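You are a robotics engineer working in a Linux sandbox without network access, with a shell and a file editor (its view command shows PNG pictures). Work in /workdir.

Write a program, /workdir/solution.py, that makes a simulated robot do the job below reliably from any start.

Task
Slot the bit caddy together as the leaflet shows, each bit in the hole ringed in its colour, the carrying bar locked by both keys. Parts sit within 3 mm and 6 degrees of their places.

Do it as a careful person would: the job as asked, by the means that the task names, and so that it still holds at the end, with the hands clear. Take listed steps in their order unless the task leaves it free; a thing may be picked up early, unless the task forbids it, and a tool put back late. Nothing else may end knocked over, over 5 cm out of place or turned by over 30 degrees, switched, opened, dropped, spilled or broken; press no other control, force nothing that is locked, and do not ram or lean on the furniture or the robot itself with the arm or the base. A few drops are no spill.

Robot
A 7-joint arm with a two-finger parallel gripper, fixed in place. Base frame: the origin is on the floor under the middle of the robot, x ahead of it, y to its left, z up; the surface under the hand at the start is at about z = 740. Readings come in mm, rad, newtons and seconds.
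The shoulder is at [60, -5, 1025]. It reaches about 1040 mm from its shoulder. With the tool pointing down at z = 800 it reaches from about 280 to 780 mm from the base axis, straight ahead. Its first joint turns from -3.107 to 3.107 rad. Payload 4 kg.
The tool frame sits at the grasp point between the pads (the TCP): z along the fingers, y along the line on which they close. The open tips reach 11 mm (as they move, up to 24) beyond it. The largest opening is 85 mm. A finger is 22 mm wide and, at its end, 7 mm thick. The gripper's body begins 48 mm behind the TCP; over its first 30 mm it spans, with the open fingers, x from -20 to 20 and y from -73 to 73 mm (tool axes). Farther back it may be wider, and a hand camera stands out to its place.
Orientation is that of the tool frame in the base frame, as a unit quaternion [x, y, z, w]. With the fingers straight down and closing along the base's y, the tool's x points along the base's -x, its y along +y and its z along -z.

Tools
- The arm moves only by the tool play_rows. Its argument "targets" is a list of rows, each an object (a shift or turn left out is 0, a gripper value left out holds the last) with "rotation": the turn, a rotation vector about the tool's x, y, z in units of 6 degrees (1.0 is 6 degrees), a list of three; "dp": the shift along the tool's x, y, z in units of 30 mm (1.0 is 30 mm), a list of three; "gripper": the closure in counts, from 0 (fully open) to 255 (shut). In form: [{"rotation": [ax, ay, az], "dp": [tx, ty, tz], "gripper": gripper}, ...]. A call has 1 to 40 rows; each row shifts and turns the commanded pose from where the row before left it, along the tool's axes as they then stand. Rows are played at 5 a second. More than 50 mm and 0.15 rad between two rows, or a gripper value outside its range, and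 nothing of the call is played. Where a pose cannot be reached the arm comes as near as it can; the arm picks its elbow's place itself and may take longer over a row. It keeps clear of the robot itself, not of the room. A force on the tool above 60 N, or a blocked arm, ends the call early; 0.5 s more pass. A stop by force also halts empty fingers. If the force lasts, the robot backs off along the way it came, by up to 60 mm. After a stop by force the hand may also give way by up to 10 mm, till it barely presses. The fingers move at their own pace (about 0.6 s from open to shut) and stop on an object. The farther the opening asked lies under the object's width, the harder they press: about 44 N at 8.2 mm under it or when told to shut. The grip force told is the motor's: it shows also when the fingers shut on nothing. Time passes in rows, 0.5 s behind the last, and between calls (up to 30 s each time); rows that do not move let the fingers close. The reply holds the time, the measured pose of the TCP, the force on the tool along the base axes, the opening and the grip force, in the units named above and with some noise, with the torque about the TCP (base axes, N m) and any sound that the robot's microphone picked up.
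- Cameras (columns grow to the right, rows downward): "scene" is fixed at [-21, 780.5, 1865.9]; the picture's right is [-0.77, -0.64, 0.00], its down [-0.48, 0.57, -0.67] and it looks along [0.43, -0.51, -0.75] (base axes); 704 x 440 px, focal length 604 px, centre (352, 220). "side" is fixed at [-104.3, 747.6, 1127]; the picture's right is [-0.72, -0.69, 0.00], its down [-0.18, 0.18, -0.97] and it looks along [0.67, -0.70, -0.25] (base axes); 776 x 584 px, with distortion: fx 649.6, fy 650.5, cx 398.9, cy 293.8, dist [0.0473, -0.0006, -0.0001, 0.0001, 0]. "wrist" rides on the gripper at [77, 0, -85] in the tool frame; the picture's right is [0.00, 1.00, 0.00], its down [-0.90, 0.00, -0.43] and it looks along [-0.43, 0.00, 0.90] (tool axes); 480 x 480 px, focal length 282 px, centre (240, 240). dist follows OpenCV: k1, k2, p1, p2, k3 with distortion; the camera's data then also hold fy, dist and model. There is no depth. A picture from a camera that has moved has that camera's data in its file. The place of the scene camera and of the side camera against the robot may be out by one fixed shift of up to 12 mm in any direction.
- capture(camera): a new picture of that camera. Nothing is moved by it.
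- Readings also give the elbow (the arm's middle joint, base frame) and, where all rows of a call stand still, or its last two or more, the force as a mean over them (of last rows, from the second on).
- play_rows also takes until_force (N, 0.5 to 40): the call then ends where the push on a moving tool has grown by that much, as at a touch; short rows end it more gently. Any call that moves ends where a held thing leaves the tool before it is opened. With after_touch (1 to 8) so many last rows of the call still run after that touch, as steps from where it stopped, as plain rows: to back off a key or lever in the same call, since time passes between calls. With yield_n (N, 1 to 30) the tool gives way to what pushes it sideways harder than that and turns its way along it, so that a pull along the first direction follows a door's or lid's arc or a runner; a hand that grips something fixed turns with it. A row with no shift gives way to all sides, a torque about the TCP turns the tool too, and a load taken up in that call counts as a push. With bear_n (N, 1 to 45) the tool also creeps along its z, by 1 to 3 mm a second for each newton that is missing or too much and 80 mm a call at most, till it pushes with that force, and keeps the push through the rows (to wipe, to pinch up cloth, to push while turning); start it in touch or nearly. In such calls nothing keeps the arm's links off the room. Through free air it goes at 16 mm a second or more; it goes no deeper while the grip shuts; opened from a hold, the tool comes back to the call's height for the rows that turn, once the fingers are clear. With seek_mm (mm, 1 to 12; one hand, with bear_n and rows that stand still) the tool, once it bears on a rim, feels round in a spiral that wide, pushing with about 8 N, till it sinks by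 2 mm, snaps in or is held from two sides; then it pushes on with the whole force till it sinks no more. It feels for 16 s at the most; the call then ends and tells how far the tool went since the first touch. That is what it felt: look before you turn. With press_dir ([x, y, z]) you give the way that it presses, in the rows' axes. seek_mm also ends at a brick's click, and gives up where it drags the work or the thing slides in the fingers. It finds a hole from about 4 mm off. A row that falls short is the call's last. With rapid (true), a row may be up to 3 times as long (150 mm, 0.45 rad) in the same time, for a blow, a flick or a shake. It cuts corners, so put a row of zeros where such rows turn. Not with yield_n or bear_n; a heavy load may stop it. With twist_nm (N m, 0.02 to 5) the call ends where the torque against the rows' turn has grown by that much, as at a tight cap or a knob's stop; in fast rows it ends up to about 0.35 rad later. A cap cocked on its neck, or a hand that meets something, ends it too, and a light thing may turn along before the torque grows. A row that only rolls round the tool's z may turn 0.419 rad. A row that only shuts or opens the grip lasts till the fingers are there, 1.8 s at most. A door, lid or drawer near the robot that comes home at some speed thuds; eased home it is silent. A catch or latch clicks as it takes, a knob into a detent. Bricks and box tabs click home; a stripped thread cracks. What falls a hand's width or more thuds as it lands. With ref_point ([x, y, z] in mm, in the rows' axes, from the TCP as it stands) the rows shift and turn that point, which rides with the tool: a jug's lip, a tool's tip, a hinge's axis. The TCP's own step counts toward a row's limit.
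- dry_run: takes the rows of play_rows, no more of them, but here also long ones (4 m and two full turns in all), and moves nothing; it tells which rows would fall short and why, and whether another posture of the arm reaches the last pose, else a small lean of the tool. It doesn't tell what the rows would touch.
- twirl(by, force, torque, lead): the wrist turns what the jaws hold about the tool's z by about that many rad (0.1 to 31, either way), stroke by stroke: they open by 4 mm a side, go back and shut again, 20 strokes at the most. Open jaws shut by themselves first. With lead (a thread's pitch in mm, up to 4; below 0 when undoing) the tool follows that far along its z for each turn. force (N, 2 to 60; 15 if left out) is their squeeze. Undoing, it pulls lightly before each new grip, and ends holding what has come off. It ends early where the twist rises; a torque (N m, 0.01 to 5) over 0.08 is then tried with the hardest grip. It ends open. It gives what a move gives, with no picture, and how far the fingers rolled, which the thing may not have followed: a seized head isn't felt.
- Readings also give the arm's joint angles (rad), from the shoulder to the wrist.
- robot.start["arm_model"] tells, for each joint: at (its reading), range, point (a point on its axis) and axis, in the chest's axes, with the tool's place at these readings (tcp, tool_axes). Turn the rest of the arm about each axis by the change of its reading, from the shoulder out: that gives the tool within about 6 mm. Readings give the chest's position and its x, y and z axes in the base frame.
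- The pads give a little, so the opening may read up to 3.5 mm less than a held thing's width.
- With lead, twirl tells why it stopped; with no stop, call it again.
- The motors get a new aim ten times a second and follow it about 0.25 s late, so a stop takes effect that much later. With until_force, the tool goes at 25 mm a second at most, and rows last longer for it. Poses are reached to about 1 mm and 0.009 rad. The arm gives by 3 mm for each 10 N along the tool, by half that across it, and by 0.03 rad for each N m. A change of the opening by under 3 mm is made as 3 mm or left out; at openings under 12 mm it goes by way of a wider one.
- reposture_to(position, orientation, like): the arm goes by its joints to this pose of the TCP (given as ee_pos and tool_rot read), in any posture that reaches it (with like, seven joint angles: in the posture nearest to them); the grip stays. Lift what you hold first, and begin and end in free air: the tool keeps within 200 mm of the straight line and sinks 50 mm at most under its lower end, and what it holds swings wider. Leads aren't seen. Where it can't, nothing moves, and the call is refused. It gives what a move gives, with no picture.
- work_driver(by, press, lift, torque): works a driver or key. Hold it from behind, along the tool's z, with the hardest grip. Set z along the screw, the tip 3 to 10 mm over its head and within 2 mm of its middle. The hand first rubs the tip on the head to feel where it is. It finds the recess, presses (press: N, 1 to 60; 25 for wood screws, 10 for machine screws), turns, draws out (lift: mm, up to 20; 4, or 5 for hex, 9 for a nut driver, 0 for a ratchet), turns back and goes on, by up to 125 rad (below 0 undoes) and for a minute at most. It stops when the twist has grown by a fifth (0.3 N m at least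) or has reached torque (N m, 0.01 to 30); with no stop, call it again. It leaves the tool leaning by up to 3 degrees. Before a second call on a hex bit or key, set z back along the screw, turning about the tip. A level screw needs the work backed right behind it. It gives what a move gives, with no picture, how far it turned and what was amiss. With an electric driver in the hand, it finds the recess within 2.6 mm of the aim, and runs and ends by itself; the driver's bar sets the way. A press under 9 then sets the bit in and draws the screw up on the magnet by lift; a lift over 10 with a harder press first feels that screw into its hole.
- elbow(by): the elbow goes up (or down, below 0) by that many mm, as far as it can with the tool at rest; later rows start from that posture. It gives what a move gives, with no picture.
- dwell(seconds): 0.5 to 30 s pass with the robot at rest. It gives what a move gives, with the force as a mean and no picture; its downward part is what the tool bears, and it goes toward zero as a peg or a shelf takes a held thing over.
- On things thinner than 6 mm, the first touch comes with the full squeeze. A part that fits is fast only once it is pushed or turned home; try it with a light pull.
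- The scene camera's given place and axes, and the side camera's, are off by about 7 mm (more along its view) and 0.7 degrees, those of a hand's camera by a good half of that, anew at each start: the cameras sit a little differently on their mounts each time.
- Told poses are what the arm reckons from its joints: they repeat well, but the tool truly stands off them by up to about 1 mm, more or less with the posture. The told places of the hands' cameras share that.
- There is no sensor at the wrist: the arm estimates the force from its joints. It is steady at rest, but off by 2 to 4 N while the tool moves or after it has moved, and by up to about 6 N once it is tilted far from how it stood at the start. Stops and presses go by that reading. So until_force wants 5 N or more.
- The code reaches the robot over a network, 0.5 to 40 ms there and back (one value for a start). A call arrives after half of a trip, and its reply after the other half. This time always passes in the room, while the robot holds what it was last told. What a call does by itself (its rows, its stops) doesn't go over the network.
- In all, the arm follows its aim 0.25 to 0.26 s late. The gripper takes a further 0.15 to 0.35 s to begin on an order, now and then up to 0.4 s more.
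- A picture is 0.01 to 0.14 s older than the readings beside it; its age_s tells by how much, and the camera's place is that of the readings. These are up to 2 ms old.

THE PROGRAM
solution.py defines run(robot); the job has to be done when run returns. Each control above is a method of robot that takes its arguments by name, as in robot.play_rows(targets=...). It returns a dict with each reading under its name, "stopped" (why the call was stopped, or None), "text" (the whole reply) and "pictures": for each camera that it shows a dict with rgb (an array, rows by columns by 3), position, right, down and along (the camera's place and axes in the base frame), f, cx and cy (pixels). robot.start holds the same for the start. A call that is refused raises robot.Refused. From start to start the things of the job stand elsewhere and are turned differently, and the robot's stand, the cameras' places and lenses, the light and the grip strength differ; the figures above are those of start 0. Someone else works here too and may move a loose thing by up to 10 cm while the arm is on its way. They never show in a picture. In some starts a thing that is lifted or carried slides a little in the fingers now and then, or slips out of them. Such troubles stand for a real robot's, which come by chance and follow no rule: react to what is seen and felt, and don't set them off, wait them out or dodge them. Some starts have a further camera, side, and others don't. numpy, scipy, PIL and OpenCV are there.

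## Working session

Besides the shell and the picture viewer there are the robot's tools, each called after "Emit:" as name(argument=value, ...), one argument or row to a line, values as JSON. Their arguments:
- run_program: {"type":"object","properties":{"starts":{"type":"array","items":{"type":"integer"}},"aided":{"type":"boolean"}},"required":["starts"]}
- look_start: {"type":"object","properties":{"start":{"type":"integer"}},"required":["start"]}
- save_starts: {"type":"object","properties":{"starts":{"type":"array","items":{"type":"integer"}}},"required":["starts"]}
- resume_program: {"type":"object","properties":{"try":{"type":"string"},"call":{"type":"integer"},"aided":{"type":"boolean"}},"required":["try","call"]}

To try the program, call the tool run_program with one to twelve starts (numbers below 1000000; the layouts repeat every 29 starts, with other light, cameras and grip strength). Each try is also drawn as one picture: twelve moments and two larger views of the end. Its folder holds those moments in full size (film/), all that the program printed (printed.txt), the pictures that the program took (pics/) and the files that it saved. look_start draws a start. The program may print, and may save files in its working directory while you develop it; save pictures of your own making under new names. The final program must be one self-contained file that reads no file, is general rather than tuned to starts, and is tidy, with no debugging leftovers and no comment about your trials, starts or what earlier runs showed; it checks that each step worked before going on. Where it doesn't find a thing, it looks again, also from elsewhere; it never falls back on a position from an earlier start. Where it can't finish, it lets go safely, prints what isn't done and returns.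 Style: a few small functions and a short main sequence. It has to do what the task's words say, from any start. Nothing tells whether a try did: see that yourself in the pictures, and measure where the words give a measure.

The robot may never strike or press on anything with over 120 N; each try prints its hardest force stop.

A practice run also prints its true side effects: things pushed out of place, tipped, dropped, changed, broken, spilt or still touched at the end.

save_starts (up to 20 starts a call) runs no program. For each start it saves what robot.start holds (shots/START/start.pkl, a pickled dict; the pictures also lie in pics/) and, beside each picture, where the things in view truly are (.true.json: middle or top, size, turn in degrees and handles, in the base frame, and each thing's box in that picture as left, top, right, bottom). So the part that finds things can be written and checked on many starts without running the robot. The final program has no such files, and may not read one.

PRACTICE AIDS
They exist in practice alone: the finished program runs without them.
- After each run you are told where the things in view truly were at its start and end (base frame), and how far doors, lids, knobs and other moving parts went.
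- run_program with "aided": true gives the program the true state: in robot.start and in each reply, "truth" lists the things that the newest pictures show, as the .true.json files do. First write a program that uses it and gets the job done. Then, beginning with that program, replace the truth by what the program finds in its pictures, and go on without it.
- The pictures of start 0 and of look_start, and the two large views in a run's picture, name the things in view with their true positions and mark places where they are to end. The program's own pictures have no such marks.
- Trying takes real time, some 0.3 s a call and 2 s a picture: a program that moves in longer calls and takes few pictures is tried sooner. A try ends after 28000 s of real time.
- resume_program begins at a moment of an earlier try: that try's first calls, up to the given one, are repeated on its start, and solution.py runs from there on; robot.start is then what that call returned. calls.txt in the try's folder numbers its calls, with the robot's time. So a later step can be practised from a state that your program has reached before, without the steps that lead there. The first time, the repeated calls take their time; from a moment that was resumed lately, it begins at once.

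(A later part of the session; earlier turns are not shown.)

```bash
cd /workdir; cat src/00_geometry.py src/10_kit.py src/15_parts.py
```

```text
"""Slots the bit caddy together as the leaflet shows.

Poses are 4x4 matrices in the base plate's frame (mm): origin in the middle of its top,
u (x) across it towards the leaflet, v (y) along it towards the green and white rings, z up.
"""
from collections import Counter, namedtuple
from contextlib import suppress
from copy import copy
from functools import cached_property, lru_cache
from heapq import heappop, heappush
from itertools import count, product

import cv2
import numpy as np
from numpy.linalg import inv, norm
from scipy.ndimage import map_coordinates
from scipy.spatial import ConvexHull
from scipy.spatial.transform import Rotation


class Trouble(Exception):
    """A step did not work."""


# ---------------------------------------------------------------- geometry

UP = np.array([0., 0., 1.])


def pose(shift=(0, 0, 0), turn=(0, 0, 0)):
    """A pose from a shift and a rotation vector in degrees."""
    T = np.eye(4)
    T[:3, :3] = cv2.Rodrigues(np.radians(np.array(turn, float)))[0]
    T[:3, 3] = shift
    return T


def poses(shifts, turns):
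    T = np.tile(np.eye(4), (len(turns), 1, 1))
    T[:, :3, :3], T[:, :3, 3] = Rotation.from_rotvec(turns, degrees=True).as_matrix(), shifts
    return T


def at(u=0, v=0, z=0, yaw=0):
    return pose((u, v, z), (0, 0, yaw))


def moved(T, shift):
    return pose(shift) @ T


def backed(hand, distance):
    return hand @ pose(-distance * UP)


def apply(T, points):
    """Points carried by a pose, or by each of a stack of poses."""
    return points @ np.swapaxes(T[..., :3, :3], -1, -2) + (T[:3, 3] if T.ndim == 2 else T[:, None, :3, 3])


def turn_of(T):
    return Rotation.from_matrix(T[:3, :3]).as_rotvec(degrees=True)


def unit(a):
    return a / np.maximum(norm(a, axis=-1, keepdims=True), 1e-9)


def swing(a, b):
    """The shortest turn that takes direction a to direction b."""
    return unit(np.cross(a, b)) * np.degrees(np.arccos(np.clip(b @ a, -1, 1)))[..., None]


def upright(T):
    return T @ pose(turn=swing(UP, T[2, :3]))


def hand_at(place, heading=0, lean=0):
    """The hand with its camera towards the heading, leaning so that the camera is uppermost."""
    return at(*place, heading) @ pose(turn=(0, -lean, 0)) @ np.diag([1., -1., -1., 1.])


def box(x, y, z):
    return np.array(list(product(x, y, z)), float)


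def ring(radius, z=0, centre=(0, 0), n=12):
    a = np.arange(n) * 2 * np.pi / n
    return np.c_[centre[0] + radius * np.cos(a), centre[1] + radius * np.sin(a), z + 0 * a]


def rectangle(half_x, half_y, z=0, centre=(0, 0)):
    return box((-half_x, half_x), (-half_y, half_y), (z,))[[0, 1, 3, 2]] + (*centre, 0)


def rod(radius, z0, z1):
    return np.vstack([ring(radius, z0), ring(radius, z1)])


def loop(corners):
    """The sides of a polygon, as pairs of points."""
    return list(zip(corners, np.roll(corners, -1, axis=0)))


def along(lines, step):
    """Points spread over some lines, and the line's direction at each."""
    points, ways = [np.zeros((0, 3))], [np.zeros((0, 3))]
    for a, b in lines:
        n = max(1, round(norm(b - a) / step))
        points.append(a + np.outer((np.arange(n) + .5) / n, b - a))
        ways.append(np.tile(unit(b - a), (n, 1)))
    return np.vstack(points), np.vstack(ways)


class Shape:
    """Convex solids, which hide and collide, and the edges that show in a picture."""

    def __init__(self, solids, lines=(), step=4):
        self.corners = np.vstack(solids)
        self.middle = self.corners.mean(0)
        self.planes, struts = [], []
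        for solid in solids:
            hull = ConvexHull(solid)
            self.planes.append(np.unique(hull.equations.round(4), axis=0))
            struts += {tuple(sorted(map(tuple, side))) for face in solid[hull.simplices] for side in loop(face)}
        points = np.vstack([self.corners, along(np.array(struts), 7)[0]])
        self.skin = points[np.unique((points / 5).round(), axis=0, return_index=True)[1]]
        self.flesh = np.vstack([solid.mean(0) + share * (solid - solid.mean(0))
                                for solid in solids for share in (.3, .7)])
        self.lines = along(lines, step)

    def edges(self, eye):
        return self.lines

    def distance(self, points):
        return np.min([(points @ p[:, :3].T + p[:, 3]).max(-1) for p in self.planes], axis=0)

    def hides(self, points, eye, margin):
        hidden = np.zeros(len(points), bool)
        lens = 1 - 30 / norm(eye - points, axis=1)
        for p in self.planes:
            outside = points @ p[:, :3].T + p[:, 3] - margin
            rate = (eye - points) @ p[:, :3].T + 1e-9
            enter = np.where(rate < 0, -outside / rate, 0).max(1)
            leave = np.where(rate > 0, -outside / rate, 1).min(1)
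            hidden |= np.maximum(enter, 0) < np.minimum(leave, lens)
        return hidden


class Thing:
    def __init__(self, name, shape, place=None):
        self.name, self.shape, self.pose = name, shape, place

    @property
    def middle(self):
        return apply(self.pose, self.shape.middle)

    @property
    def stands(self):
        return self.pose[2, 2] > .995

    def distance(self, points):
        return self.shape.distance(apply(inv(self.pose), points))

    def hides(self, points, eye, margin):
        back = inv(self.pose)
        return self.shape.hides(apply(back, points), apply(back, eye), margin)


# ---------------------------------------------------------------- the kit and the hand

MAT, TABLE, MAT_SIZE = -24, -36, np.array([158, 460])
WINDOW = 91     # the height of the bar's underside in the gables
SHANK = 4       # the radius of a bit's shank
CONE, HEAD, CROWN, BIT_LENGTH = 66, 73, 80, 87      # heights over its foot; the crown is the head's middle
# In the leaflet's order: head radius, ring on the plate, paint.
BITS = {
    'black': (17.5, (28, -84), (.26, .27, .30)),
    'purple': (15, (28, -28), (.54, .38, .81)),
    'blue': (13, (28, 28), (.28, .45, .85)),
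    'green': (11, (28, 84), (.23, .53, .35)),
    'red': (10, (-28, -84), (.72, .31, .33)),
    'orange': (9, (-28, -28), (.97, .55, .33)),
    'yellow': (7.5, (-28, 28), (.92, .80, .33)),
    'white': (6, (-28, 84), (.88, .93, 1.02)),
}
RING_RADIUS = 16.8
# Like the paints, against the colour of the plate.
BACKDROPS = {'mat': (.415, .51, .51), 'shaded mat': (.22, .27, .27), 'bench': (.79, .68, .54),
             'block': (.88, .72, .48), 'dark wood': (.62, .46, .39), 'plate': (1, 1, 1)}


def notch(x, z, bottom):
    """A notch's outline at x, in an edge at height z that is walked with the board on the left."""
    side = 1 if bottom > z else -1
    lip = z + 1.5 * side
    return [(x - 6.25 * side, z), (x - 4.75 * side, lip), (x - 4.75 * side, bottom),
            (x + 4.75 * side, bottom), (x + 4.75 * side, lip), (x + 6.25 * side, z)]


def board(half, solids, holes=(), step=3):
    """A 9 mm board from the right half of its outline (x, z), walked from the bottom up."""
    half = [p for p in half if p[0] > 0]
    outline = half + [(-x, z) for x, z in reversed(half)]
    lines = []
    for corners in (outline, *holes):
        front, back = (np.array([(x, y, z) for x, z in corners], float) for y in (-4.5, 4.5))
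        lines += loop(front) + loop(back) + [(a, b) for a, b in zip(front, back)]
    return Shape([np.array([(s * x, y, z) for x, z in solid for s in (-1, 1) for y in (-4.5, 4.5)])
                  for solid in solids], lines, step)


TENON = [(30, 0), (30, 20)]
NECK = [(39, 60), (25, 134), (14, 148)]
GABLE = board(TENON + [(75, 20), (75, 60)] + notch(56, 60, 40) + NECK, [TENON, [(75, 20), (75, 60)], NECK],
              [[(-10.4, 110.5), (10.4, 110.5), (10.4, 129.5), (-10.4, 129.5)]])
TENONED_RAIL = board(TENON + [(106.5, 20), (106.5, 60)] + notch(56, 60, 40) + notch(0, 60, 40),
                     [TENON, [(106.5, 20), (106.5, 60)]])
SIDE_RAIL = board(notch(112, 0, 20) + [(135, 0), (135, 40)] + notch(56, 40, 20) + notch(0, 40, 20),
                  [[(135, 0), (135, 40)]])
DIVIDER = board(notch(0, 0, 20) + notch(56, 0, 20) + [(75, 0), (75, 40)], [[(75, 0), (75, 40)]])
KEY_STEM, KEY_HEAD = [(4, 0), (4, 28.5)], [(13, 28.5), (13, 40.5), (10, 43.5)]
KEY = board(KEY_STEM + KEY_HEAD, [KEY_STEM, KEY_HEAD], step=2)
BAR = Shape([box((-145, 145), (-10, 10), (0, 18))],
            [side for z in (0, 18) for side in loop(rectangle(145, 10, z))[1::2] + 3 * loop(rectangle(145, 8, z))[::2]]
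            + 3 * [side for x in (-122, 122) for side in loop(rectangle(5, 4.35, 18, (x, 0)))])
PLATE = Shape([box((-75, 75), (-135, 135), (MAT, 0))],
              [side for name, bit in BITS.items() if name != 'white'
               for side in loop(ring(RING_RADIUS, 0, bit[1], 32))]
              + loop(rectangle(75, 135)) + loop(rectangle(4.75, 30.25))
              + [side for v in (-112, 112) for side in loop(rectangle(30.25, 4.75, 0, (0, v)))], 6)
BLOCK_HOLES = box((-35, 35), (-93, -31, 31, 93), (0,))
BLOCK = Shape([box((-55, 55), (-120, 120), (0, 24))],
              loop(rectangle(55, 120, 24))
              + [side for hole in BLOCK_HOLES for side in loop(ring(4.6, 24, hole, 16))], 6)
BENCH = Shape([box((-185, 330), (-800, 500), (-80, TABLE)),
               box((-160, 158), (-460, 460), (-80, MAT)),
               box((330, 400), (-800, 500), (-80, 800)),
               np.array([(u, v, z) for u, z in ((165, TABLE), (270, 255), (330, 255), (330, TABLE))
                         for v in (-212, 212)], float),
               box((-91, 91), (-148, 148), (MAT, -12))])


def battens(half_x, half_y, height, centres, lines=()):
    return Shape([np.vstack([rectangle(half_x, half_y, z, centre) for z in (0, height)]) for centre in centres],
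                 [side for centre in centres for side in loop(rectangle(half_x, half_y, height, centre))] + [*lines])


# The racks that the wooden parts come in, from the part's foot.
CLEATS = battens(40, 4.25, 13.5, [(0, -9.25), (0, 9.25)])
KEY_HOLDER = battens(16.5, 19, 16, [(0, 0)], 3 * loop(rectangle(4.6, 5.1, 16)))
RESTS = battens(8, 20, -10, [(-75, 0), (75, 0)])


class BitShape(Shape):
    """A boring bit along z, its foot at the origin: shank, cone and head."""

    def __init__(self, radius):
        self.radius, self.neck = radius, .45 * radius + 2.5
        self.pieces = [(SHANK, 0, SHANK, CONE), (SHANK + .5, CONE, self.neck, HEAD),
                       (radius, HEAD, radius, BIT_LENGTH)]
        self.head = np.vstack([ring(.7 * radius, z, n=6) for z in (HEAD + 3, BIT_LENGTH - 3)])
        self.foot = np.vstack([ring(2, z, n=4) for z in (1.5, 5)])
        super().__init__([np.vstack([ring(r0, z0), ring(r1, z1)]) for r0, z0, r1, z1 in self.pieces])

    def edges(self, eye):
        lines = loop(ring(SHANK, 0, n=16)) + loop(ring(self.radius, HEAD, n=32))
        lines += loop(ring(self.radius, BIT_LENGTH, n=32))
        for r0, z0, r1, z1 in self.pieces:
            spread = np.arccos(min(r0 / (norm(eye[:2]) + 1e-9), 1))
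            for a in np.arctan2(eye[1], eye[0]) + np.array([-spread, spread]):
                lines.append([np.array([r * np.cos(a), r * np.sin(a), z]) for r, z in ((r0, z0), (r1, z1))])
        return along(lines, 2.5)


@lru_cache(None)
def hand_shape(opening):
    """The gripper with its linkage at this opening, its cameras and the wrist, in the tool's frame."""
    def link(half_x, *joints, pad=6):
        return np.array([(x, y + dy, z + dz) for x in (-half_x, half_x) for y, z in joints
                         for dy, dz, _ in ring(pad, n=6)])
    face = opening / 2
    angle = np.arccos((face - 5.7) / 57.5)
    inner = np.array([face + 7.5, -77.5 + 57.5 * np.sin(angle)])
    outer, tip = inner + (18, -6.5), inner[1] + 44.5
    knuckle = (30.6, -83.5) + 31.7 * np.array([np.cos(angle - .99), np.sin(angle - .99)])
    finger = [np.vstack([box((-11, 11), (face, face + 7), (tip,)),
                         box((-11, 11), (face, face + 12), (tip - 8, tip - 38))]),
              link(13.5, inner, outer), link(13.5, outer, knuckle + (6, -10)),
              link(13.5, knuckle, (30.6, -83.5)), link(19.5, inner, (13.2, -77.5))]
    palm = np.vstack([box((-18, 18), (-20, 20), (-64,)), box((-28, 28), (-43, 43), (-88, -104))])
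    return Shape(finger + [f * (1, -1, 1) for f in finger]
                 + [palm, rod(40, -260, -102), rod(50, -350, -260), box((64, 102), (-14, 14), (-118, -86)),
                    box((-62, -35), (-16, 16), (-122, -84)), box((30, 70), (-47, 47), (-168, -142))])


def reach_of_tips(opening):
    return hand_shape(opening).corners[:, 2].max()


# ---------------------------------------------------------------- the parts, their grips and their seats

# The hand's pose in the part's frame, its opening before it shuts, the width held, how awkward it is,
# and the shifts (mm) and turns (degrees) of the part to expect: towards the camera, across the pads, upwards.
Grip = namedtuple('Grip', 'hand opening width cost play')
FIRM, SLIM = (.5, .4, 1.2, .1, .3, .2), (.6, .5, 1.2, 1, 1.5, .3)
SIDEWAYS, BALANCED, PINCH = (1.2, .8, 1.2, 1.5, 7, 1.5), (.6, .5, 1.2, .3, 3, .3), (1, 1, 1, 7, 7, 1)
# A part's pose, the way it goes in, how far before that pose it meets an opening, how awkward it is,
# how far before the opening it is aimed, and the swerve with which it passes the gables on its way there.
Seat = namedtuple('Seat', 'pose way depth cost lead swerve', defaults=(-UP, 20, 0, 20, at()))


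class Part(Thing):
    """A part with its grips and seats, the turns about z that leave it alike, and how far off it may be seen."""

    def __init__(self, name, shape, grips, seats, spins=(0, 180), doubt=(1, 1, .4, .1, .1, .9)):
        super().__init__(name, shape)
        self.grips, self.seats, self.spins, self.doubt = grips, seats, spins, np.array(doubt)
        self.rack = Thing('rack', {BAR: RESTS, KEY: KEY_HOLDER}.get(shape, CLEATS))
        self.lost, self.cramped, self.home, self.laid = True, False, False, 0
        self.failures = Counter()


def grip_at(place, width, heading, lean, cost=0, play=FIRM):
    """A grip from above with the lowest corner of the fingertips at this place."""
    hand = backed(hand_at(place, heading, lean), reach_of_tips(round(width)))
    return Grip(moved(hand, 11 * abs(hand[2, 0]) * UP), width + 12, width, cost, play)


def board_part(name, shape, height, goal, swerve=at()):
    spots = (0,) if shape is GABLE else (0, -14, -21, -28, 14, 21, 28)
    grips = [grip_at((x, 0, height + higher), 9, 0, lean, abs(x) / 20 + abs(lean - 5) / 12 + higher / 4)
             for x, lean, higher in product(spots, range(-30, 41, 10), (0, 6))]
    return Part(name, shape, grips, [Seat(goal, swerve=swerve)])


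def bit_part(name):
    radius, place = BITS[name][:2]
    grips = [Grip(backed(hand_at((0, 0, 80), 0, lean), reach_of_tips(round(2 * radius)) - beyond),
                  2 * radius + 12, 2 * radius, abs(lean) / 10 + (18 - beyond) / 5, SLIM)
             for lean in range(-30, 41, 10) for beyond in (18, 8)]
    return Part(name, BitShape(radius), grips, [Seat(at(*place, -20))], range(0, 360, 15), (1, 1, 1, 1, 1, 0))


def side_grips(bit):
    """Grips on a bit that does not stand: across its head or shank, or on the rim of its head's two faces."""
    radius, grips = bit.shape.radius, []
    for height, width, cost in ((80, 2 * radius, 0), (86, 2 * radius, 4), (52, 8, 2), (38, 8, 2.5), (20, 8, 4)):
        for lean, side, beyond in product(range(45, 136, 15), (1, -1), (10, 6, 3.5, 1, -1.5)):
            sin, cos = np.sin(np.radians(lean)), np.cos(np.radians(lean))
            if beyond * sin + 11 * abs(cos) > 3.3:
                hand = hand_at((0, 0, height - 8 * cos * (beyond < 3)), 0, side * lean)
                grips.append(Grip(backed(hand, reach_of_tips(round(width)) - beyond), width + 8, width,
                                  cost + abs(lean - 60) / 30 + (10 - beyond) ** 2 / 20, SIDEWAYS))
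    for heading, offset in product((90, -90), (0, 5, -5)):
        hand = hand_at((0, offset, bit.shape.neck + .6 + reach_of_tips(14)), heading)
        grips.append(Grip(pose(80 * UP, (0, 90, 0)) @ hand, 22, 14, 7, SIDEWAYS))
    return grips + [grip._replace(opening=grip.width + 4, cost=grip.cost + 8) for grip in grips]


def fallen_grips(part):
    """Leaning grips all along a wooden part that has fallen: on its faces, or across two opposite edges,
    squarely or, where it lies aslant, from corner to corner."""
    skin, grips = part.shape.skin, []
    length, thickness, _ = 2 * skin.max(0)
    spots = [0] if part.shape in (GABLE, KEY) else [s * x for x in (18, 44, 68, 93, 126) for s in (-1, 1)]
    for x in (x for x in spots if abs(x) < length / 2 - 5):
        low, high = np.percentile(skin[abs(skin[:, 0] - x) < 11, 2], (0, 100))
        cost = 1 + abs(x) / 25
        for (z, roll), lean in product(((high, 0), (low, 180)), (-45, -30, 0, 30, 45)):
            for depth, room, extra in ((min(23, .7 * (high - low)), 12, 0), (7, 5, 7)):
                hand = pose((x, 0, z), (roll, 0, 0)) @ grip_at(-depth * UP, thickness, 0, lean).hand
                grips.append(Grip(hand, thickness + room, thickness, cost + extra, BALANCED))
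        z, width, heading = {GABLE: (85, 70, 90), KEY: (37.5, 26, 90)}.get(
            part.shape, ((low + high) / 2, round(high - low), 0))
        for about, lean, depth in product((0, 180), (-45, -30, -15, 15, 30, 45, 55), (3, 1)):
            hand = hand_at((x, z, -depth), heading + about, lean)
            hand = pose(turn=(90, 0, 0)) @ hand @ pose((np.copysign(11, lean), 0, -reach_of_tips(width)))
            grips.append(Grip(hand, width + 10, width, cost + 5 - 2 * depth, SIDEWAYS))
        for about, roll, depth in product((0, 180), (0, 12, -12, 25, -25), (0, 2.5)):
            sin, cos = abs(np.sin(np.radians(roll))), np.cos(np.radians(roll))
            span = round(width * cos + thickness * sin)
            hand = at(x, z, 0, heading + about) @ pose(turn=(roll, 0, 0)) @ hand_at((0, 0, 0))
            hand = pose(turn=(90, 0, 0)) @ backed(hand, reach_of_tips(span) - width * sin / 2 - depth)
            grips.append(Grip(hand, span + 10, span, cost + 5 - 2 * depth, PINCH))
    return part.grips + [grip for grip in grips
                         if part.shape.distance(apply(grip.hand, hand_shape(round(grip.opening)).skin)).min() > 2]


def bar_grips(x):
    """Grips across the bar with the fingers leaning towards its +x end, which the camera then sees between them."""
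    return [grip_at((x, 0, z), 20, 180, lean, abs(lean + 27) / 4 + z + 6, BALANCED)
            for lean in (-15, -25, -30) for z in (-6, 2)]


def key_seat(side):
    return Seat(at(0, 122 * side, WINDOW - 11), -UP, 28.5, 0, 10, at(0, 4 * side))


def kit_parts():
    """The loose parts in the leaflet's order."""
    parts = [board_part('gable', GABLE, 100, at(0, v, -20)) for v in (-112, 112)]
    parts += [board_part('tenoned rail', TENONED_RAIL, 28, at(0, 0, -20, 90), at(yaw=25))]
    parts += [board_part('side rail', SIDE_RAIL, 17, at(u, 0, 0, 90)) for u in (-56, 56)]
    parts += [board_part('divider', DIVIDER, 17, at(0, v, 0)) for v in (-56, 0, 56)]
    parts += [bit_part(name) for name in BITS]
    seats = [Seat(at(0, -112 * side, WINDOW, 90), np.array([0., side, 0]), 149.5, 2 - 2 * side) for side in (1, -1)]
    parts += [Part('bar', BAR, bar_grips(-20), seats, doubt=(3, 1, .5, .1, 2, .5))]
    grips = [grip_at((0, 8, 23), 26, 90, lean, abs(lean) / 5, SLIM) for lean in (0, -15, -30)]
    return parts + [Part('key', KEY, grips, []) for _ in range(2)]
```

```bash
cd /workdir; cat src/20_view.py
```

```text
# ---------------------------------------------------------------- pictures

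VEIL = 10.      # added to all colours, to calm the grain in the dark
EDGE = .03      # the change of tone in one pixel that makes half an edge
MIX = np.array([[1.5, 0, .3], [-1.5, -1, .3], [0, 1, .3]])


def tones_of(rgb):
    """Red against green, blue against green, and brightness, as logarithms."""
    return np.log(rgb) @ MIX


class View:
    """A picture of the wrist camera, with the pose and opening of the hand and the tones of the white plate."""

    def __init__(self, picture, hand, opening, white):
        self.rgb, self.white, self.maps = picture['rgb'], white, {}
        self.focal, self.middle = picture['f'], np.array([picture['cx'], picture['cy']]) - .5
        left, _, right = np.linalg.svd(np.array([picture[k] for k in ('right', 'down', 'along')]).T)
        self.told = pose(picture['position'])
        self.told[:3, :3] = left @ right
        self.camera = self.told
        self.hand = Thing('hand', hand_shape(round(opening)), hand)

    @property
    def eye(self):
        return self.camera[:3, 3]

    def pixels(self, points):
        q = (points - self.eye) @ self.camera[:3, :3]
        return q[..., :2] / np.maximum(q[..., 2:], 1) * self.focal + self.middle

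    def rays(self, pixels):
        return np.c_[(pixels - self.middle) / self.focal, np.ones(len(pixels))] @ self.camera[:3, :3].T

    def colours(self, pixels):
        return np.stack([map_coordinates(self.rgb[..., c], [pixels[..., 1], pixels[..., 0]], float, 1, 'nearest')
                         for c in range(3)], -1) + VEIL

    def tones(self):
        return cv2.GaussianBlur(tones_of(self.rgb + VEIL).astype('f4'), (0, 0), .8)

    def paint(self, *names):
        """For each pixel, from 0 to 255, how surely it shows one of these paints or backdrops."""
        if names not in self.maps:
            tones, odds = self.tones() - self.white.astype('f4'), {}
            for name, paint in ({name: bit[2] for name, bit in BITS.items()} | BACKDROPS).items():
                tone = tones_of(np.array(paint)).astype('f4')
                width = np.array([.1 + .22 * norm(tone[:2])] * 2 + [.4], 'f4')
                odds[name] = np.exp(-.5 * (tones - tone) ** 2 @ width ** -2)
            share = sum(odds[name] for name in names) / (sum(odds.values()) + .02)
            self.maps[names] = (255 * share * self.clear).astype('u1')
        return self.maps[names]

    def shows(self, points, others=(), owner=None):
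        seen = (abs(self.pixels(points) - self.middle) < self.middle - 8).all(-1)
        for other in (self.hand, *others):
            if other is not owner:
                seen &= ~other.hides(points, self.eye, 1 if other is self.hand else -.3)
        return seen

    def visible(self, thing, others=()):
        """The visible edge points of a thing and the edges' directions, in its own frame."""
        eye = apply(inv(thing.pose), self.eye)
        points, ways = thing.shape.edges(eye)
        seen = ~thing.shape.hides(points, eye, -.3) & self.shows(apply(thing.pose, points), others, thing)
        return points[seen], ways[seen]

    def outline(self, thing, others=()):
        """The visible edge points of a thing, in its own frame, and their normals in the picture."""
        points, ways = self.visible(thing, others)
        step = self.pixels(apply(thing.pose, points + .1 * ways)) - self.pixels(apply(thing.pose, points))
        return points, unit(step[:, ::-1] * (1, -1))

    @cached_property
    def clear(self):
        """Where the hand is not in the picture."""
        cells = np.moveaxis(np.mgrid[2:480:4, 2:480:4][::-1], 0, -1).reshape(-1, 2)
        return np.kron(self.shows(self.eye + 300 * self.rays(cells)).reshape(120, 120), np.ones((4, 4), 'u1'))

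    def without(self, things):
        """This view with the edges of some things blotted out."""
        view = copy(self)
        view.clear, view.maps = self.clear.copy(), {}
        for thing in things:
            for pixel in self.pixels(apply(thing.pose, self.visible(thing, things)[0])):
                cv2.circle(view.clear, pixel.round().astype(int).tolist(), 3, 0, -1)
        return view

    def sample(self, image, pixels, *layer):
        x, y = np.moveaxis(pixels.round().astype(int).clip(0, 479), -1, 0)
        return image[(*layer, y, x)]

    @cached_property
    def ridges(self):
        """For eight directions, thin lines from 0 to 255 where the colour changes that way."""
        tones = self.tones()
        dx, dy = (cv2.Sobel(tones, -1, *d, scale=1 / 8) for d in ((1, 0), (0, 1)))
        layers = []
        for a in np.arange(8) * np.pi / 8:
            across = norm(dx * np.cos(a) + dy * np.sin(a), axis=-1)
            strength = (across - 1.2 * norm(dy * np.cos(a) - dx * np.sin(a), axis=-1)).clip(0)
            step = np.rint([np.sin(a), np.cos(a)]).astype(int)
            peak = (across >= np.roll(across, step, (0, 1))) & (across >= np.roll(across, -step, (0, 1)))
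            layers.append((255 * peak * strength ** 2 / (strength ** 2 + EDGE ** 2)).astype('u1'))
        return layers

    def edginess(self, points, ways, blur):
        """How much edge the picture has, within blur pixels, at these points and in these directions."""
        if blur not in self.maps:
            self.maps[blur] = np.array([cv2.GaussianBlur(cv2.dilate(layer, np.ones((int(2 * blur) | 1,) * 2)),
                                                         (0, 0), .7 * blur) for layer in self.ridges]) * self.clear
        pixels = self.pixels(points)
        step = self.pixels(points + ways) - pixels
        layers = np.rint(np.arctan2(-step[..., 0], step[..., 1]) * 8 / np.pi).astype(int) % 8
        return self.sample(self.maps[blur], pixels, layers) / 255

    def match(self, pixels, normals, reach):
        """The best edge within reach along each normal, and whether there is one."""
        offsets = np.arange(-reach - .75, reach + .76, .25)
        profile = self.colours(pixels[:, None] + offsets[:, None] * normals[:, None])
        profile = profile / profile.mean(1, keepdims=True) @ MIX
        slope, offsets = norm(profile[:, 4:] - profile[:, :-4], axis=-1), offsets[2:-2]
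        peak = np.pad((slope[:, 1:-1] >= slope[:, 2:]) & (slope[:, 1:-1] >= slope[:, :-2]), ((0, 0), (1, 1)))
        merit = peak * slope ** 2 / (slope ** 2 + 4 * EDGE ** 2) * np.exp(-.5 * (offsets / reach) ** 2)
        best = merit.argmax(1)
        top = slope[np.arange(len(best)), best]
        weight = (slope - .7 * top[:, None]).clip(0, .3 * top[:, None]) * (abs(offsets - offsets[best, None]) < 1.1)
        offset = weight @ offsets / (weight.sum(1) + 1e-9)
        return pixels + offset[:, None] * normals, (merit.max(1, initial=0) > 0) & (top > .8 * EDGE)


def adjust(views, thing, others, put, spread, reaches, guess=0):
    """Fits a thing's edges to the pictures; put(x) sets the poses from the unknowns x, which
    have this spread around zero. Returns the share of the edge points that lie on an edge."""
    spread = np.array(spread, float)
    x = np.zeros(len(spread)) + guess
    for reach in reaches:
        put(x * spread)
        marks = []
        for view in views:
            points, normals = view.outline(thing, others)
            marks.append((view, points, normals, *view.match(view.pixels(apply(thing.pose, points)), normals, reach)))
        strong = np.concatenate([mark[-1] for mark in marks])

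        def misses(x):
            put(x * spread)
            return np.concatenate([((view.pixels(apply(thing.pose, points)) - found) * normals).sum(1)
                                   for view, points, normals, found, _ in marks])

        miss = misses(x)
        slopes = np.array([(misses(x + 1e-3 * e) - miss) / 1e-3 for e in np.eye(len(x))]).T
        step = np.zeros(len(x))
        for scale in np.geomspace(reach, .2 * reach, 6):
            weight = strong / (1 + ((miss + slopes @ step) / scale) ** 2) / (.5 * reach) ** 2
            step = np.linalg.solve((slopes.T * weight) @ slopes + np.eye(len(x)), -(slopes.T * weight) @ miss - x)
        x = x + step
    return np.sum(strong & (abs(misses(x)) < .8)) / max(len(strong), 20)


def tint(views, thing, others, places):
    """For each of some poses near a bit's own, how well its head has its paint and its foot is no dark hole."""
    if thing.name not in BITS:
        return np.ones(len(places))
    paint, dark = [np.full((len(places), 1), .4)], [np.zeros((len(places), 1))]
    for view in views:
        head, foot = (view.pixels(apply(places, points[view.shows(apply(thing.pose, points), others, thing)]))
                      for points in (thing.shape.head, thing.shape.foot))
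        paint.append(view.sample(view.paint(thing.name), head) / 255)
        dark.append((view.white[2] - 1 - tones_of(view.sample(view.rgb, foot) + VEIL)[..., 2]).clip(0, .3))
    return (.4 + 1.5 * np.hstack(paint).mean(1).clip(0, .4)) * (1 - np.hstack(dark).mean(1))


def likeness(views, thing, others, places, blur):
    """For each of some poses near a thing's own, the share of its edges that the pictures show."""
    total, count = np.zeros(len(places)), 0
    for view in views:
        points, ways = view.visible(thing, others)
        thin = slice(None, None, 1 + len(points) // 150)
        a, b = apply(places, points[thin]), apply(places, (points + ways)[thin])
        total += view.edginess(a, b - a, blur).sum(1)
        count += a.shape[1]
    return total / max(count, 20)


def fit(views, thing, others, spread, frame=None, painted=False):
    """Refines a thing's pose; spread holds the shifts (mm) and turns (degrees) to expect in the frame, which is
    its own middle if left out. Returns the share of its edges that the pictures show, weighed by paint if asked."""
    frame = thing.pose @ pose(thing.shape.middle) if frame is None else frame
    back, spread, random = inv(frame) @ thing.pose, np.array(spread, float), np.random.default_rng(0)
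    crowd = random.normal(size=(500, 6))
    for blur in (2.5, 2.5, 1.2, 1.2, 1.2):
        places = frame @ poses(*np.hsplit(crowd * spread, 2)) @ back
        merit = likeness(views, thing, others, places, blur) * (tint(views, thing, others, places) if painted else 1)
        merit -= .003 * (crowd ** 2 @ (spread > 0))
        elite = crowd[np.argsort(-merit)[:15]]
        crowd = np.vstack([elite, elite[random.integers(15, size=400)]
                           + .6 * (elite.std(0) + .03) * random.normal(size=(400, 6))])

    def put(x):
        thing.pose = frame @ pose(x[:3], x[3:]) @ back
    support = adjust(views, thing, others, put, spread, (2, 1.5, 1.5), elite[0])
    return support * (tint(views, thing, others, thing.pose[None])[0] if painted else 1)


def pooled(views, images, points):
    """The mean of one image for each view at some points, if two or more views show them."""
    total = number = 0
    for view, image in zip(views, images):
        pixels = view.pixels(points)
        total, number = total + view.sample(image * view.clear, pixels), number + view.sample(view.clear, pixels)
    return total / (number + 1.) * (number > 1)


def peaks(points, score, spacing, n):
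    """The indices of the n best points that lie apart."""
    score, best = score.copy(), []
    while len(best) < n and score.max(initial=0) > 0:
        best.append(score.argmax())
        score[norm(points - points[best[-1]], axis=1) < spacing] = 0
    return best


def best_fit(thing, guesses, refine, enough=np.inf):
    """Refines a thing's pose from each guess (weight, pose) and keeps the best; returns its weighted support."""
    found = [(0, thing.pose)]
    for weight, thing.pose in guesses:
        found.append((weight * refine(), thing.pose))
        if found[-1][0] > enough:
            break
    support, thing.pose = max(found, key=lambda f: f[0])
    return support


def upright_guesses(views, thing, others):
    """Likely poses (weight, pose) of a wooden thing that stands on the mat, by the edges and colour of its top."""
    foot, brim = MAT + 10 * (thing.shape is BAR), min(thing.shape.corners[:, 2].max(), 60)
    grid = np.moveaxis(np.mgrid[-170:171:2, -480:481:2], 0, -1)
    plane = np.dstack([grid, np.full(grid.shape[:2], foot + brim)])
    woods = ['dark wood'] if thing.shape in (BAR, KEY) else ['plate', 'bench', 'block', 'dark wood', 'white']
    colour = cv2.dilate(pooled(views, [view.paint(*woods) for view in views], plane) / 255, np.ones((5, 5)))
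    for other in others:
        if other.name not in ('bench', 'rack'):
            colour *= other.distance(plane * (1, 1, 0) + np.clip(other.middle[2], foot + 8, foot + brim) * UP) > 4
    weight = colour.clip(0, .4) / (sum(view.sample(view.clear, view.pixels(plane)) for view in views) + 1.5)
    maps = [(weight * sum(view.edginess(plane, at(yaw=k * 22.5)[:3, 0], 1.2) for view in views)).astype('f4')
            for k in range(8)]
    points, ways = (a[thing.shape.lines[0][:, 2] == brim] for a in thing.shape.lines)
    scores = []
    for yaw in range(0, 180, 2):
        cells = np.rint(apply(at(yaw=yaw), points)[:, :2] / 2).astype(int)
        layers = np.rint((np.degrees(np.arctan2(ways[:, 1], ways[:, 0])) + yaw) / 22.5).astype(int) % 8
        scores.append(sum(np.roll(maps[k], -cell, (0, 1)) for k, cell in zip(layers, cells)).ravel())
    places, score, yaws = grid.reshape(-1, 2), np.max(scores, 0), 2 * np.argmax(scores, 0)
    return [((score[i] / score.max()) ** .3, at(*places[i], foot, yaws[i])) for i in peaks(places, score, 7, 55)]


def loose_edges(views, others):
    """Straight edges in space that the pictures agree on and that no known thing has, as poses with z along them."""
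    heights, found = box(*[range(TABLE, 150, 3)] * 2, (0,))[:, :2, None], []
    for view in views:
        neighbours = [other for other in views if 0 < norm(other.eye - view.eye) < 280]
        segments = cv2.createLineSegmentDetector().detect(cv2.cvtColor(view.rgb, cv2.COLOR_RGB2GRAY))[0]
        for pixels in segments.reshape(-1, 2, 2):
            length, rays = norm(pixels[1] - pixels[0]), view.rays(pixels)
            if length > 12 and view.sample(view.clear, np.linspace(*pixels, 9)).mean() > .6:
                ends = view.eye + rays * (heights - view.eye[2]) / rays[:, 2:]
                points, ways = np.linspace(ends[:, 0], ends[:, 1], 8)[1:-1], unit(ends[:, 1] - ends[:, 0])
                score = sum(other.edginess(points, ways, 1.2).mean(0) for other in neighbours)
                i = score.argmax()
                middle, gap = ends[i].mean(0), min(other.distance(points[:, i]).mean() for other in others)
                if gap > 3 and abs(middle[0]) < 220 and middle[2] > MAT + 4:
                    found.append((score[i] * length ** .3, pose(middle, swing(UP, ways[i]))))
    middles, scores = np.array([T[:3, 3] for _, T in found]).reshape(-1, 3), np.array([score for score, _ in found])
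    return [found[i][1] for i in peaks(middles, scores, 12, 10)]


def fallen_guesses(views, thing, others):
    """Likely poses (weight, pose) of a wooden thing that lies anyhow, with one of its edges on a loose edge."""
    views, (points, ways), guesses = [view.without(others) for view in views], thing.shape.lines, []
    marks, thin = inv(poses(points, swing(UP, ways))), slice(None, None, 1 + len(points) // 70)
    for edge in loose_edges(views, others):
        near = sorted(views, key=lambda view: norm(view.pixels(edge[:3, 3]) - view.middle))[:4]
        tried = []
        for roll, flip in product(range(0, 360, 10), (0, 180)):
            places = edge @ at(yaw=roll) @ pose(turn=(flip, 0, 0)) @ marks
            a, b = apply(places, points[thin]), apply(places, (points + ways)[thin])
            score = sum(view.edginess(a, b - a, 2.5).mean(1) for view in near) * (a[..., 2].min(1) > TABLE - 4)
            tried.append((score.max(), places[score.argmax()]))
        guesses += [(1, place) for _, place in sorted(tried, key=lambda t: -t[0])[:8]]
    return guesses


def room(thing, others):
    """1 for a thing that stands or is clear of the others, 0 for one that lies deep in them."""
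    skin = apply(thing.pose, thing.shape.skin)
    gap = min(other.distance(skin).min() for other in others if other.name != 'rack')
    return np.clip(1.5 + gap / 10, int(thing.stands), 1)


def solidity(views, thing, others):
    """1 for a thing whose body hides the mat in the pictures, less where the mat shows through."""
    points, mat = apply(thing.pose, thing.shape.flesh), [[0]]
    for view in views:
        pixels = view.pixels(points[view.shows(points, others, thing)])
        mat.append(view.sample(view.paint('mat', 'shaded mat'), pixels) > 128)
    return min(1.15 - np.concatenate(mat).mean(), 1)


def spot_wood(views, thing, others, fallen):
    """Looks for a wooden thing that stands on the mat or is where it was; a fallen one may lie anyhow,
    but is likeliest in a rack or a seat."""
    places = [other.pose for other in others if fallen and other.shape is thing.rack.shape]
    places = [place for place in places + [seat.pose for seat in thing.seats if fallen]
              if all(norm(place[:3, 3] - other.pose[:3, 3]) > 9 for other in others if other.name != 'rack')]

    def best(guesses, blur, n):
        def promise(guess):
            weight, thing.pose = guess
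            return weight * likeness(views, thing, others, thing.pose[None], blur)[0] * room(thing, others)
        return sorted(guesses, key=promise)[-n:]

    def refine():
        if not fallen:
            return fit(views, thing, others, (1.5, 1.5, .4, 0, 0, .7))
        fit(views, thing, others, (2, 2, 2, 4, 3, 3))
        support = fit(views, thing, others, [1] * 6) * room(thing, others) * solidity(views, thing, others)
        return support + .15 * (thing.stands and any(norm((thing.pose - place)[:3, 3]) < 4 for place in places))

    def guesses(last):
        yield from ((1, place) for place in [last] + places if place is not None)
        yield from best(upright_guesses(views, thing, others), 1.2, 4)
        if fallen:
            yield from best(fallen_guesses(views, thing, others), 2.5, 8)

    return best_fit(thing, guesses(thing.pose), refine, .97 if fallen else np.inf)


def streak(views, head, ways):
    """For each direction from a bit's foot to its head, how well a shank there shows, by its tone or its edges."""
    spine = head - np.arange(18, 77, 4)[:, None] * ways[:, None]
    total = number = 0
    for view in views:
        side = unit(np.cross(ways[:, None], view.eye - spine))
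        left, *inner, right = (tones_of(view.colours(view.pixels(spine + s * side))) for s in (-7, -2, 0, 2, 7))
        contrast = np.minimum(*(norm(np.mean(inner, 0) - beside, axis=-1) for beside in (left, right)))
        edges = np.sqrt(np.prod([view.edginess(spine + s * side, ways[:, None], 1.2) for s in (-SHANK, SHANK)], axis=0))
        seen = view.sample(view.clear, view.pixels(spine))
        total += (seen * np.maximum(contrast ** 2 / (contrast ** 2 + .15 ** 2), edges)).sum(1)
        number += seen.sum(1)
    return total / (number + 5.)


def shank_ways(views, head, others):
    """Directions from a bit's foot to its head that show a shank, at rest or on end, best first."""
    n = np.arange(8000) + .5
    up, around = 1 - 2 * n / len(n), n * np.pi * (3 - 5 ** .5)
    ways = np.c_[np.sqrt(1 - up ** 2) * np.cos(around), np.sqrt(1 - up ** 2) * np.sin(around), up]
    spine = head - np.arange(16, 77, 4)[:, None] * ways[:, None]
    gap = np.min([other.distance(spine) for other in others], axis=0).min(1) - SHANK
    ways = ways[(gap > -4.5) & ((gap < 5) | (up < -.995))]
    return list(ways[peaks(ways, streak(views, head, ways), .25, 3)])


def spot_bit(views, bit, others, points, holes=()):
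    """Looks for a bit that has its head at one of the points, stands in one of the holes or is where it was."""
    blobs = []
    for view in views:
        size = bit.shape.radius * view.focal / norm(view.eye - points[::37], axis=1).min()
        share = view.paint(bit.name).astype('f4') / 255
        blobs.append(cv2.GaussianBlur(share, (0, 0), .4 * size) - cv2.GaussianBlur(share, (0, 0), 2 * size))

    def refine():
        """Weighs a fit by its edges, its paint, its shank, its share in plain sight and the room it has."""
        support = fit(views, bit, others, (2, 2, 2, 2.5, 2.5, 0), painted=True)
        head, axis = apply(bit.pose, CROWN * UP), bit.pose[:3, 2]
        edges = support * likeness(views, bit, others, bit.pose[None], 1.2)[0]
        paint = tint(views, bit, others, bit.pose[None])[0] ** .5
        if any(norm(bit.pose[:3, 3] - hole) < 5 for hole in holes) and axis[2] > .97:
            return 1.3 * paint * edges ** .5
        shown, whole = (sum(len(view.visible(bit, hiding)[0]) for view in views) for hiding in (others, ()))
        gap = min(other.distance(head - np.outer(range(0, 75, 4), axis)).min() for other in others)
        return (paint * (edges * streak(views, head, axis[None])[0]) ** (1 / 3)
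                * (.4 + .6 * shown / (whole + 1)) * np.clip(1 + gap / 8, 0, 1))

    guesses = [pose(hole) for hole in holes if pooled(views, blobs, hole + CROWN * UP) > .02]
    guesses += [] if bit.pose is None else [bit.pose]
    paint = np.concatenate([pooled(views, blobs, some) for some in np.array_split(points, 30)])
    points, paint = points[paint > .04], paint[paint > .04]
    paint *= np.min([other.distance(points) for other in others], axis=0) > .6 * bit.shape.radius
    for i in peaks(points, paint, 40, 3):
        guesses += [pose(points[i], swing(UP, way)) @ pose(-CROWN * UP)
                    for way in [UP] * bool(points[i, 2] > 30) + shank_ways(views, points[i], others)]
    return best_fit(bit, [(1, guess) for guess in guesses], refine, .85)


def spot_plate(picture, height):
    """The likeness of the best match to the plate's rings in any camera's picture, and its base pose."""
    cell = 4.
    x, y = np.meshgrid(np.arange(-200, 1000, cell), np.arange(-900, 900, cell))
    axes = np.array([picture[k] for k in ('right', 'down', 'along')]).T
    q = (np.dstack([x, y, 0 * x + height]) - picture['position']) @ axes
    pixels = (q[..., :2] / np.maximum(q[..., 2:], 1) * picture['f'] + (picture['cx'], picture['cy'])).astype('f4')
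    top = cv2.remap(picture['rgb'], pixels[..., 0], pixels[..., 1], cv2.INTER_LINEAR).astype('f4')
    top = np.log(cv2.GaussianBlur(top, (0, 0), .8) + 8)
    a, b = np.meshgrid(*[np.arange(-30, 31) * cell] * 2)
    best = (-1, None)
    for yaw in range(0, 360, 5):
        patch = apply(at(yaw=-yaw), np.dstack([a, b, 0 * a]))[..., :2]
        inside = (abs(patch) < (62, 104)).all(-1).astype('f4')
        pattern = np.zeros(a.shape + (3,), 'f4')
        for _, centre, paint in BITS.values():
            pattern[norm(patch - centre, axis=-1) < RING_RADIUS] = np.log(paint)
        pattern = (pattern - pattern[inside > 0].mean(0)) * inside[..., None]
        overlap = sum(cv2.filter2D(top[..., c], -1, pattern[..., c]) for c in range(3)) / norm(pattern)
        scatter = (cv2.filter2D((top ** 2).sum(-1), -1, inside)
                   - (cv2.filter2D(top, -1, inside) ** 2).sum(-1) / inside.sum())
        score = overlap / np.sqrt(scatter.clip(0) + 20)
        i = np.unravel_index(score.argmax(), score.shape)
        if score[i] > best[0]:
            best = (score[i], at(x[i], y[i], height, yaw))
    return best
```

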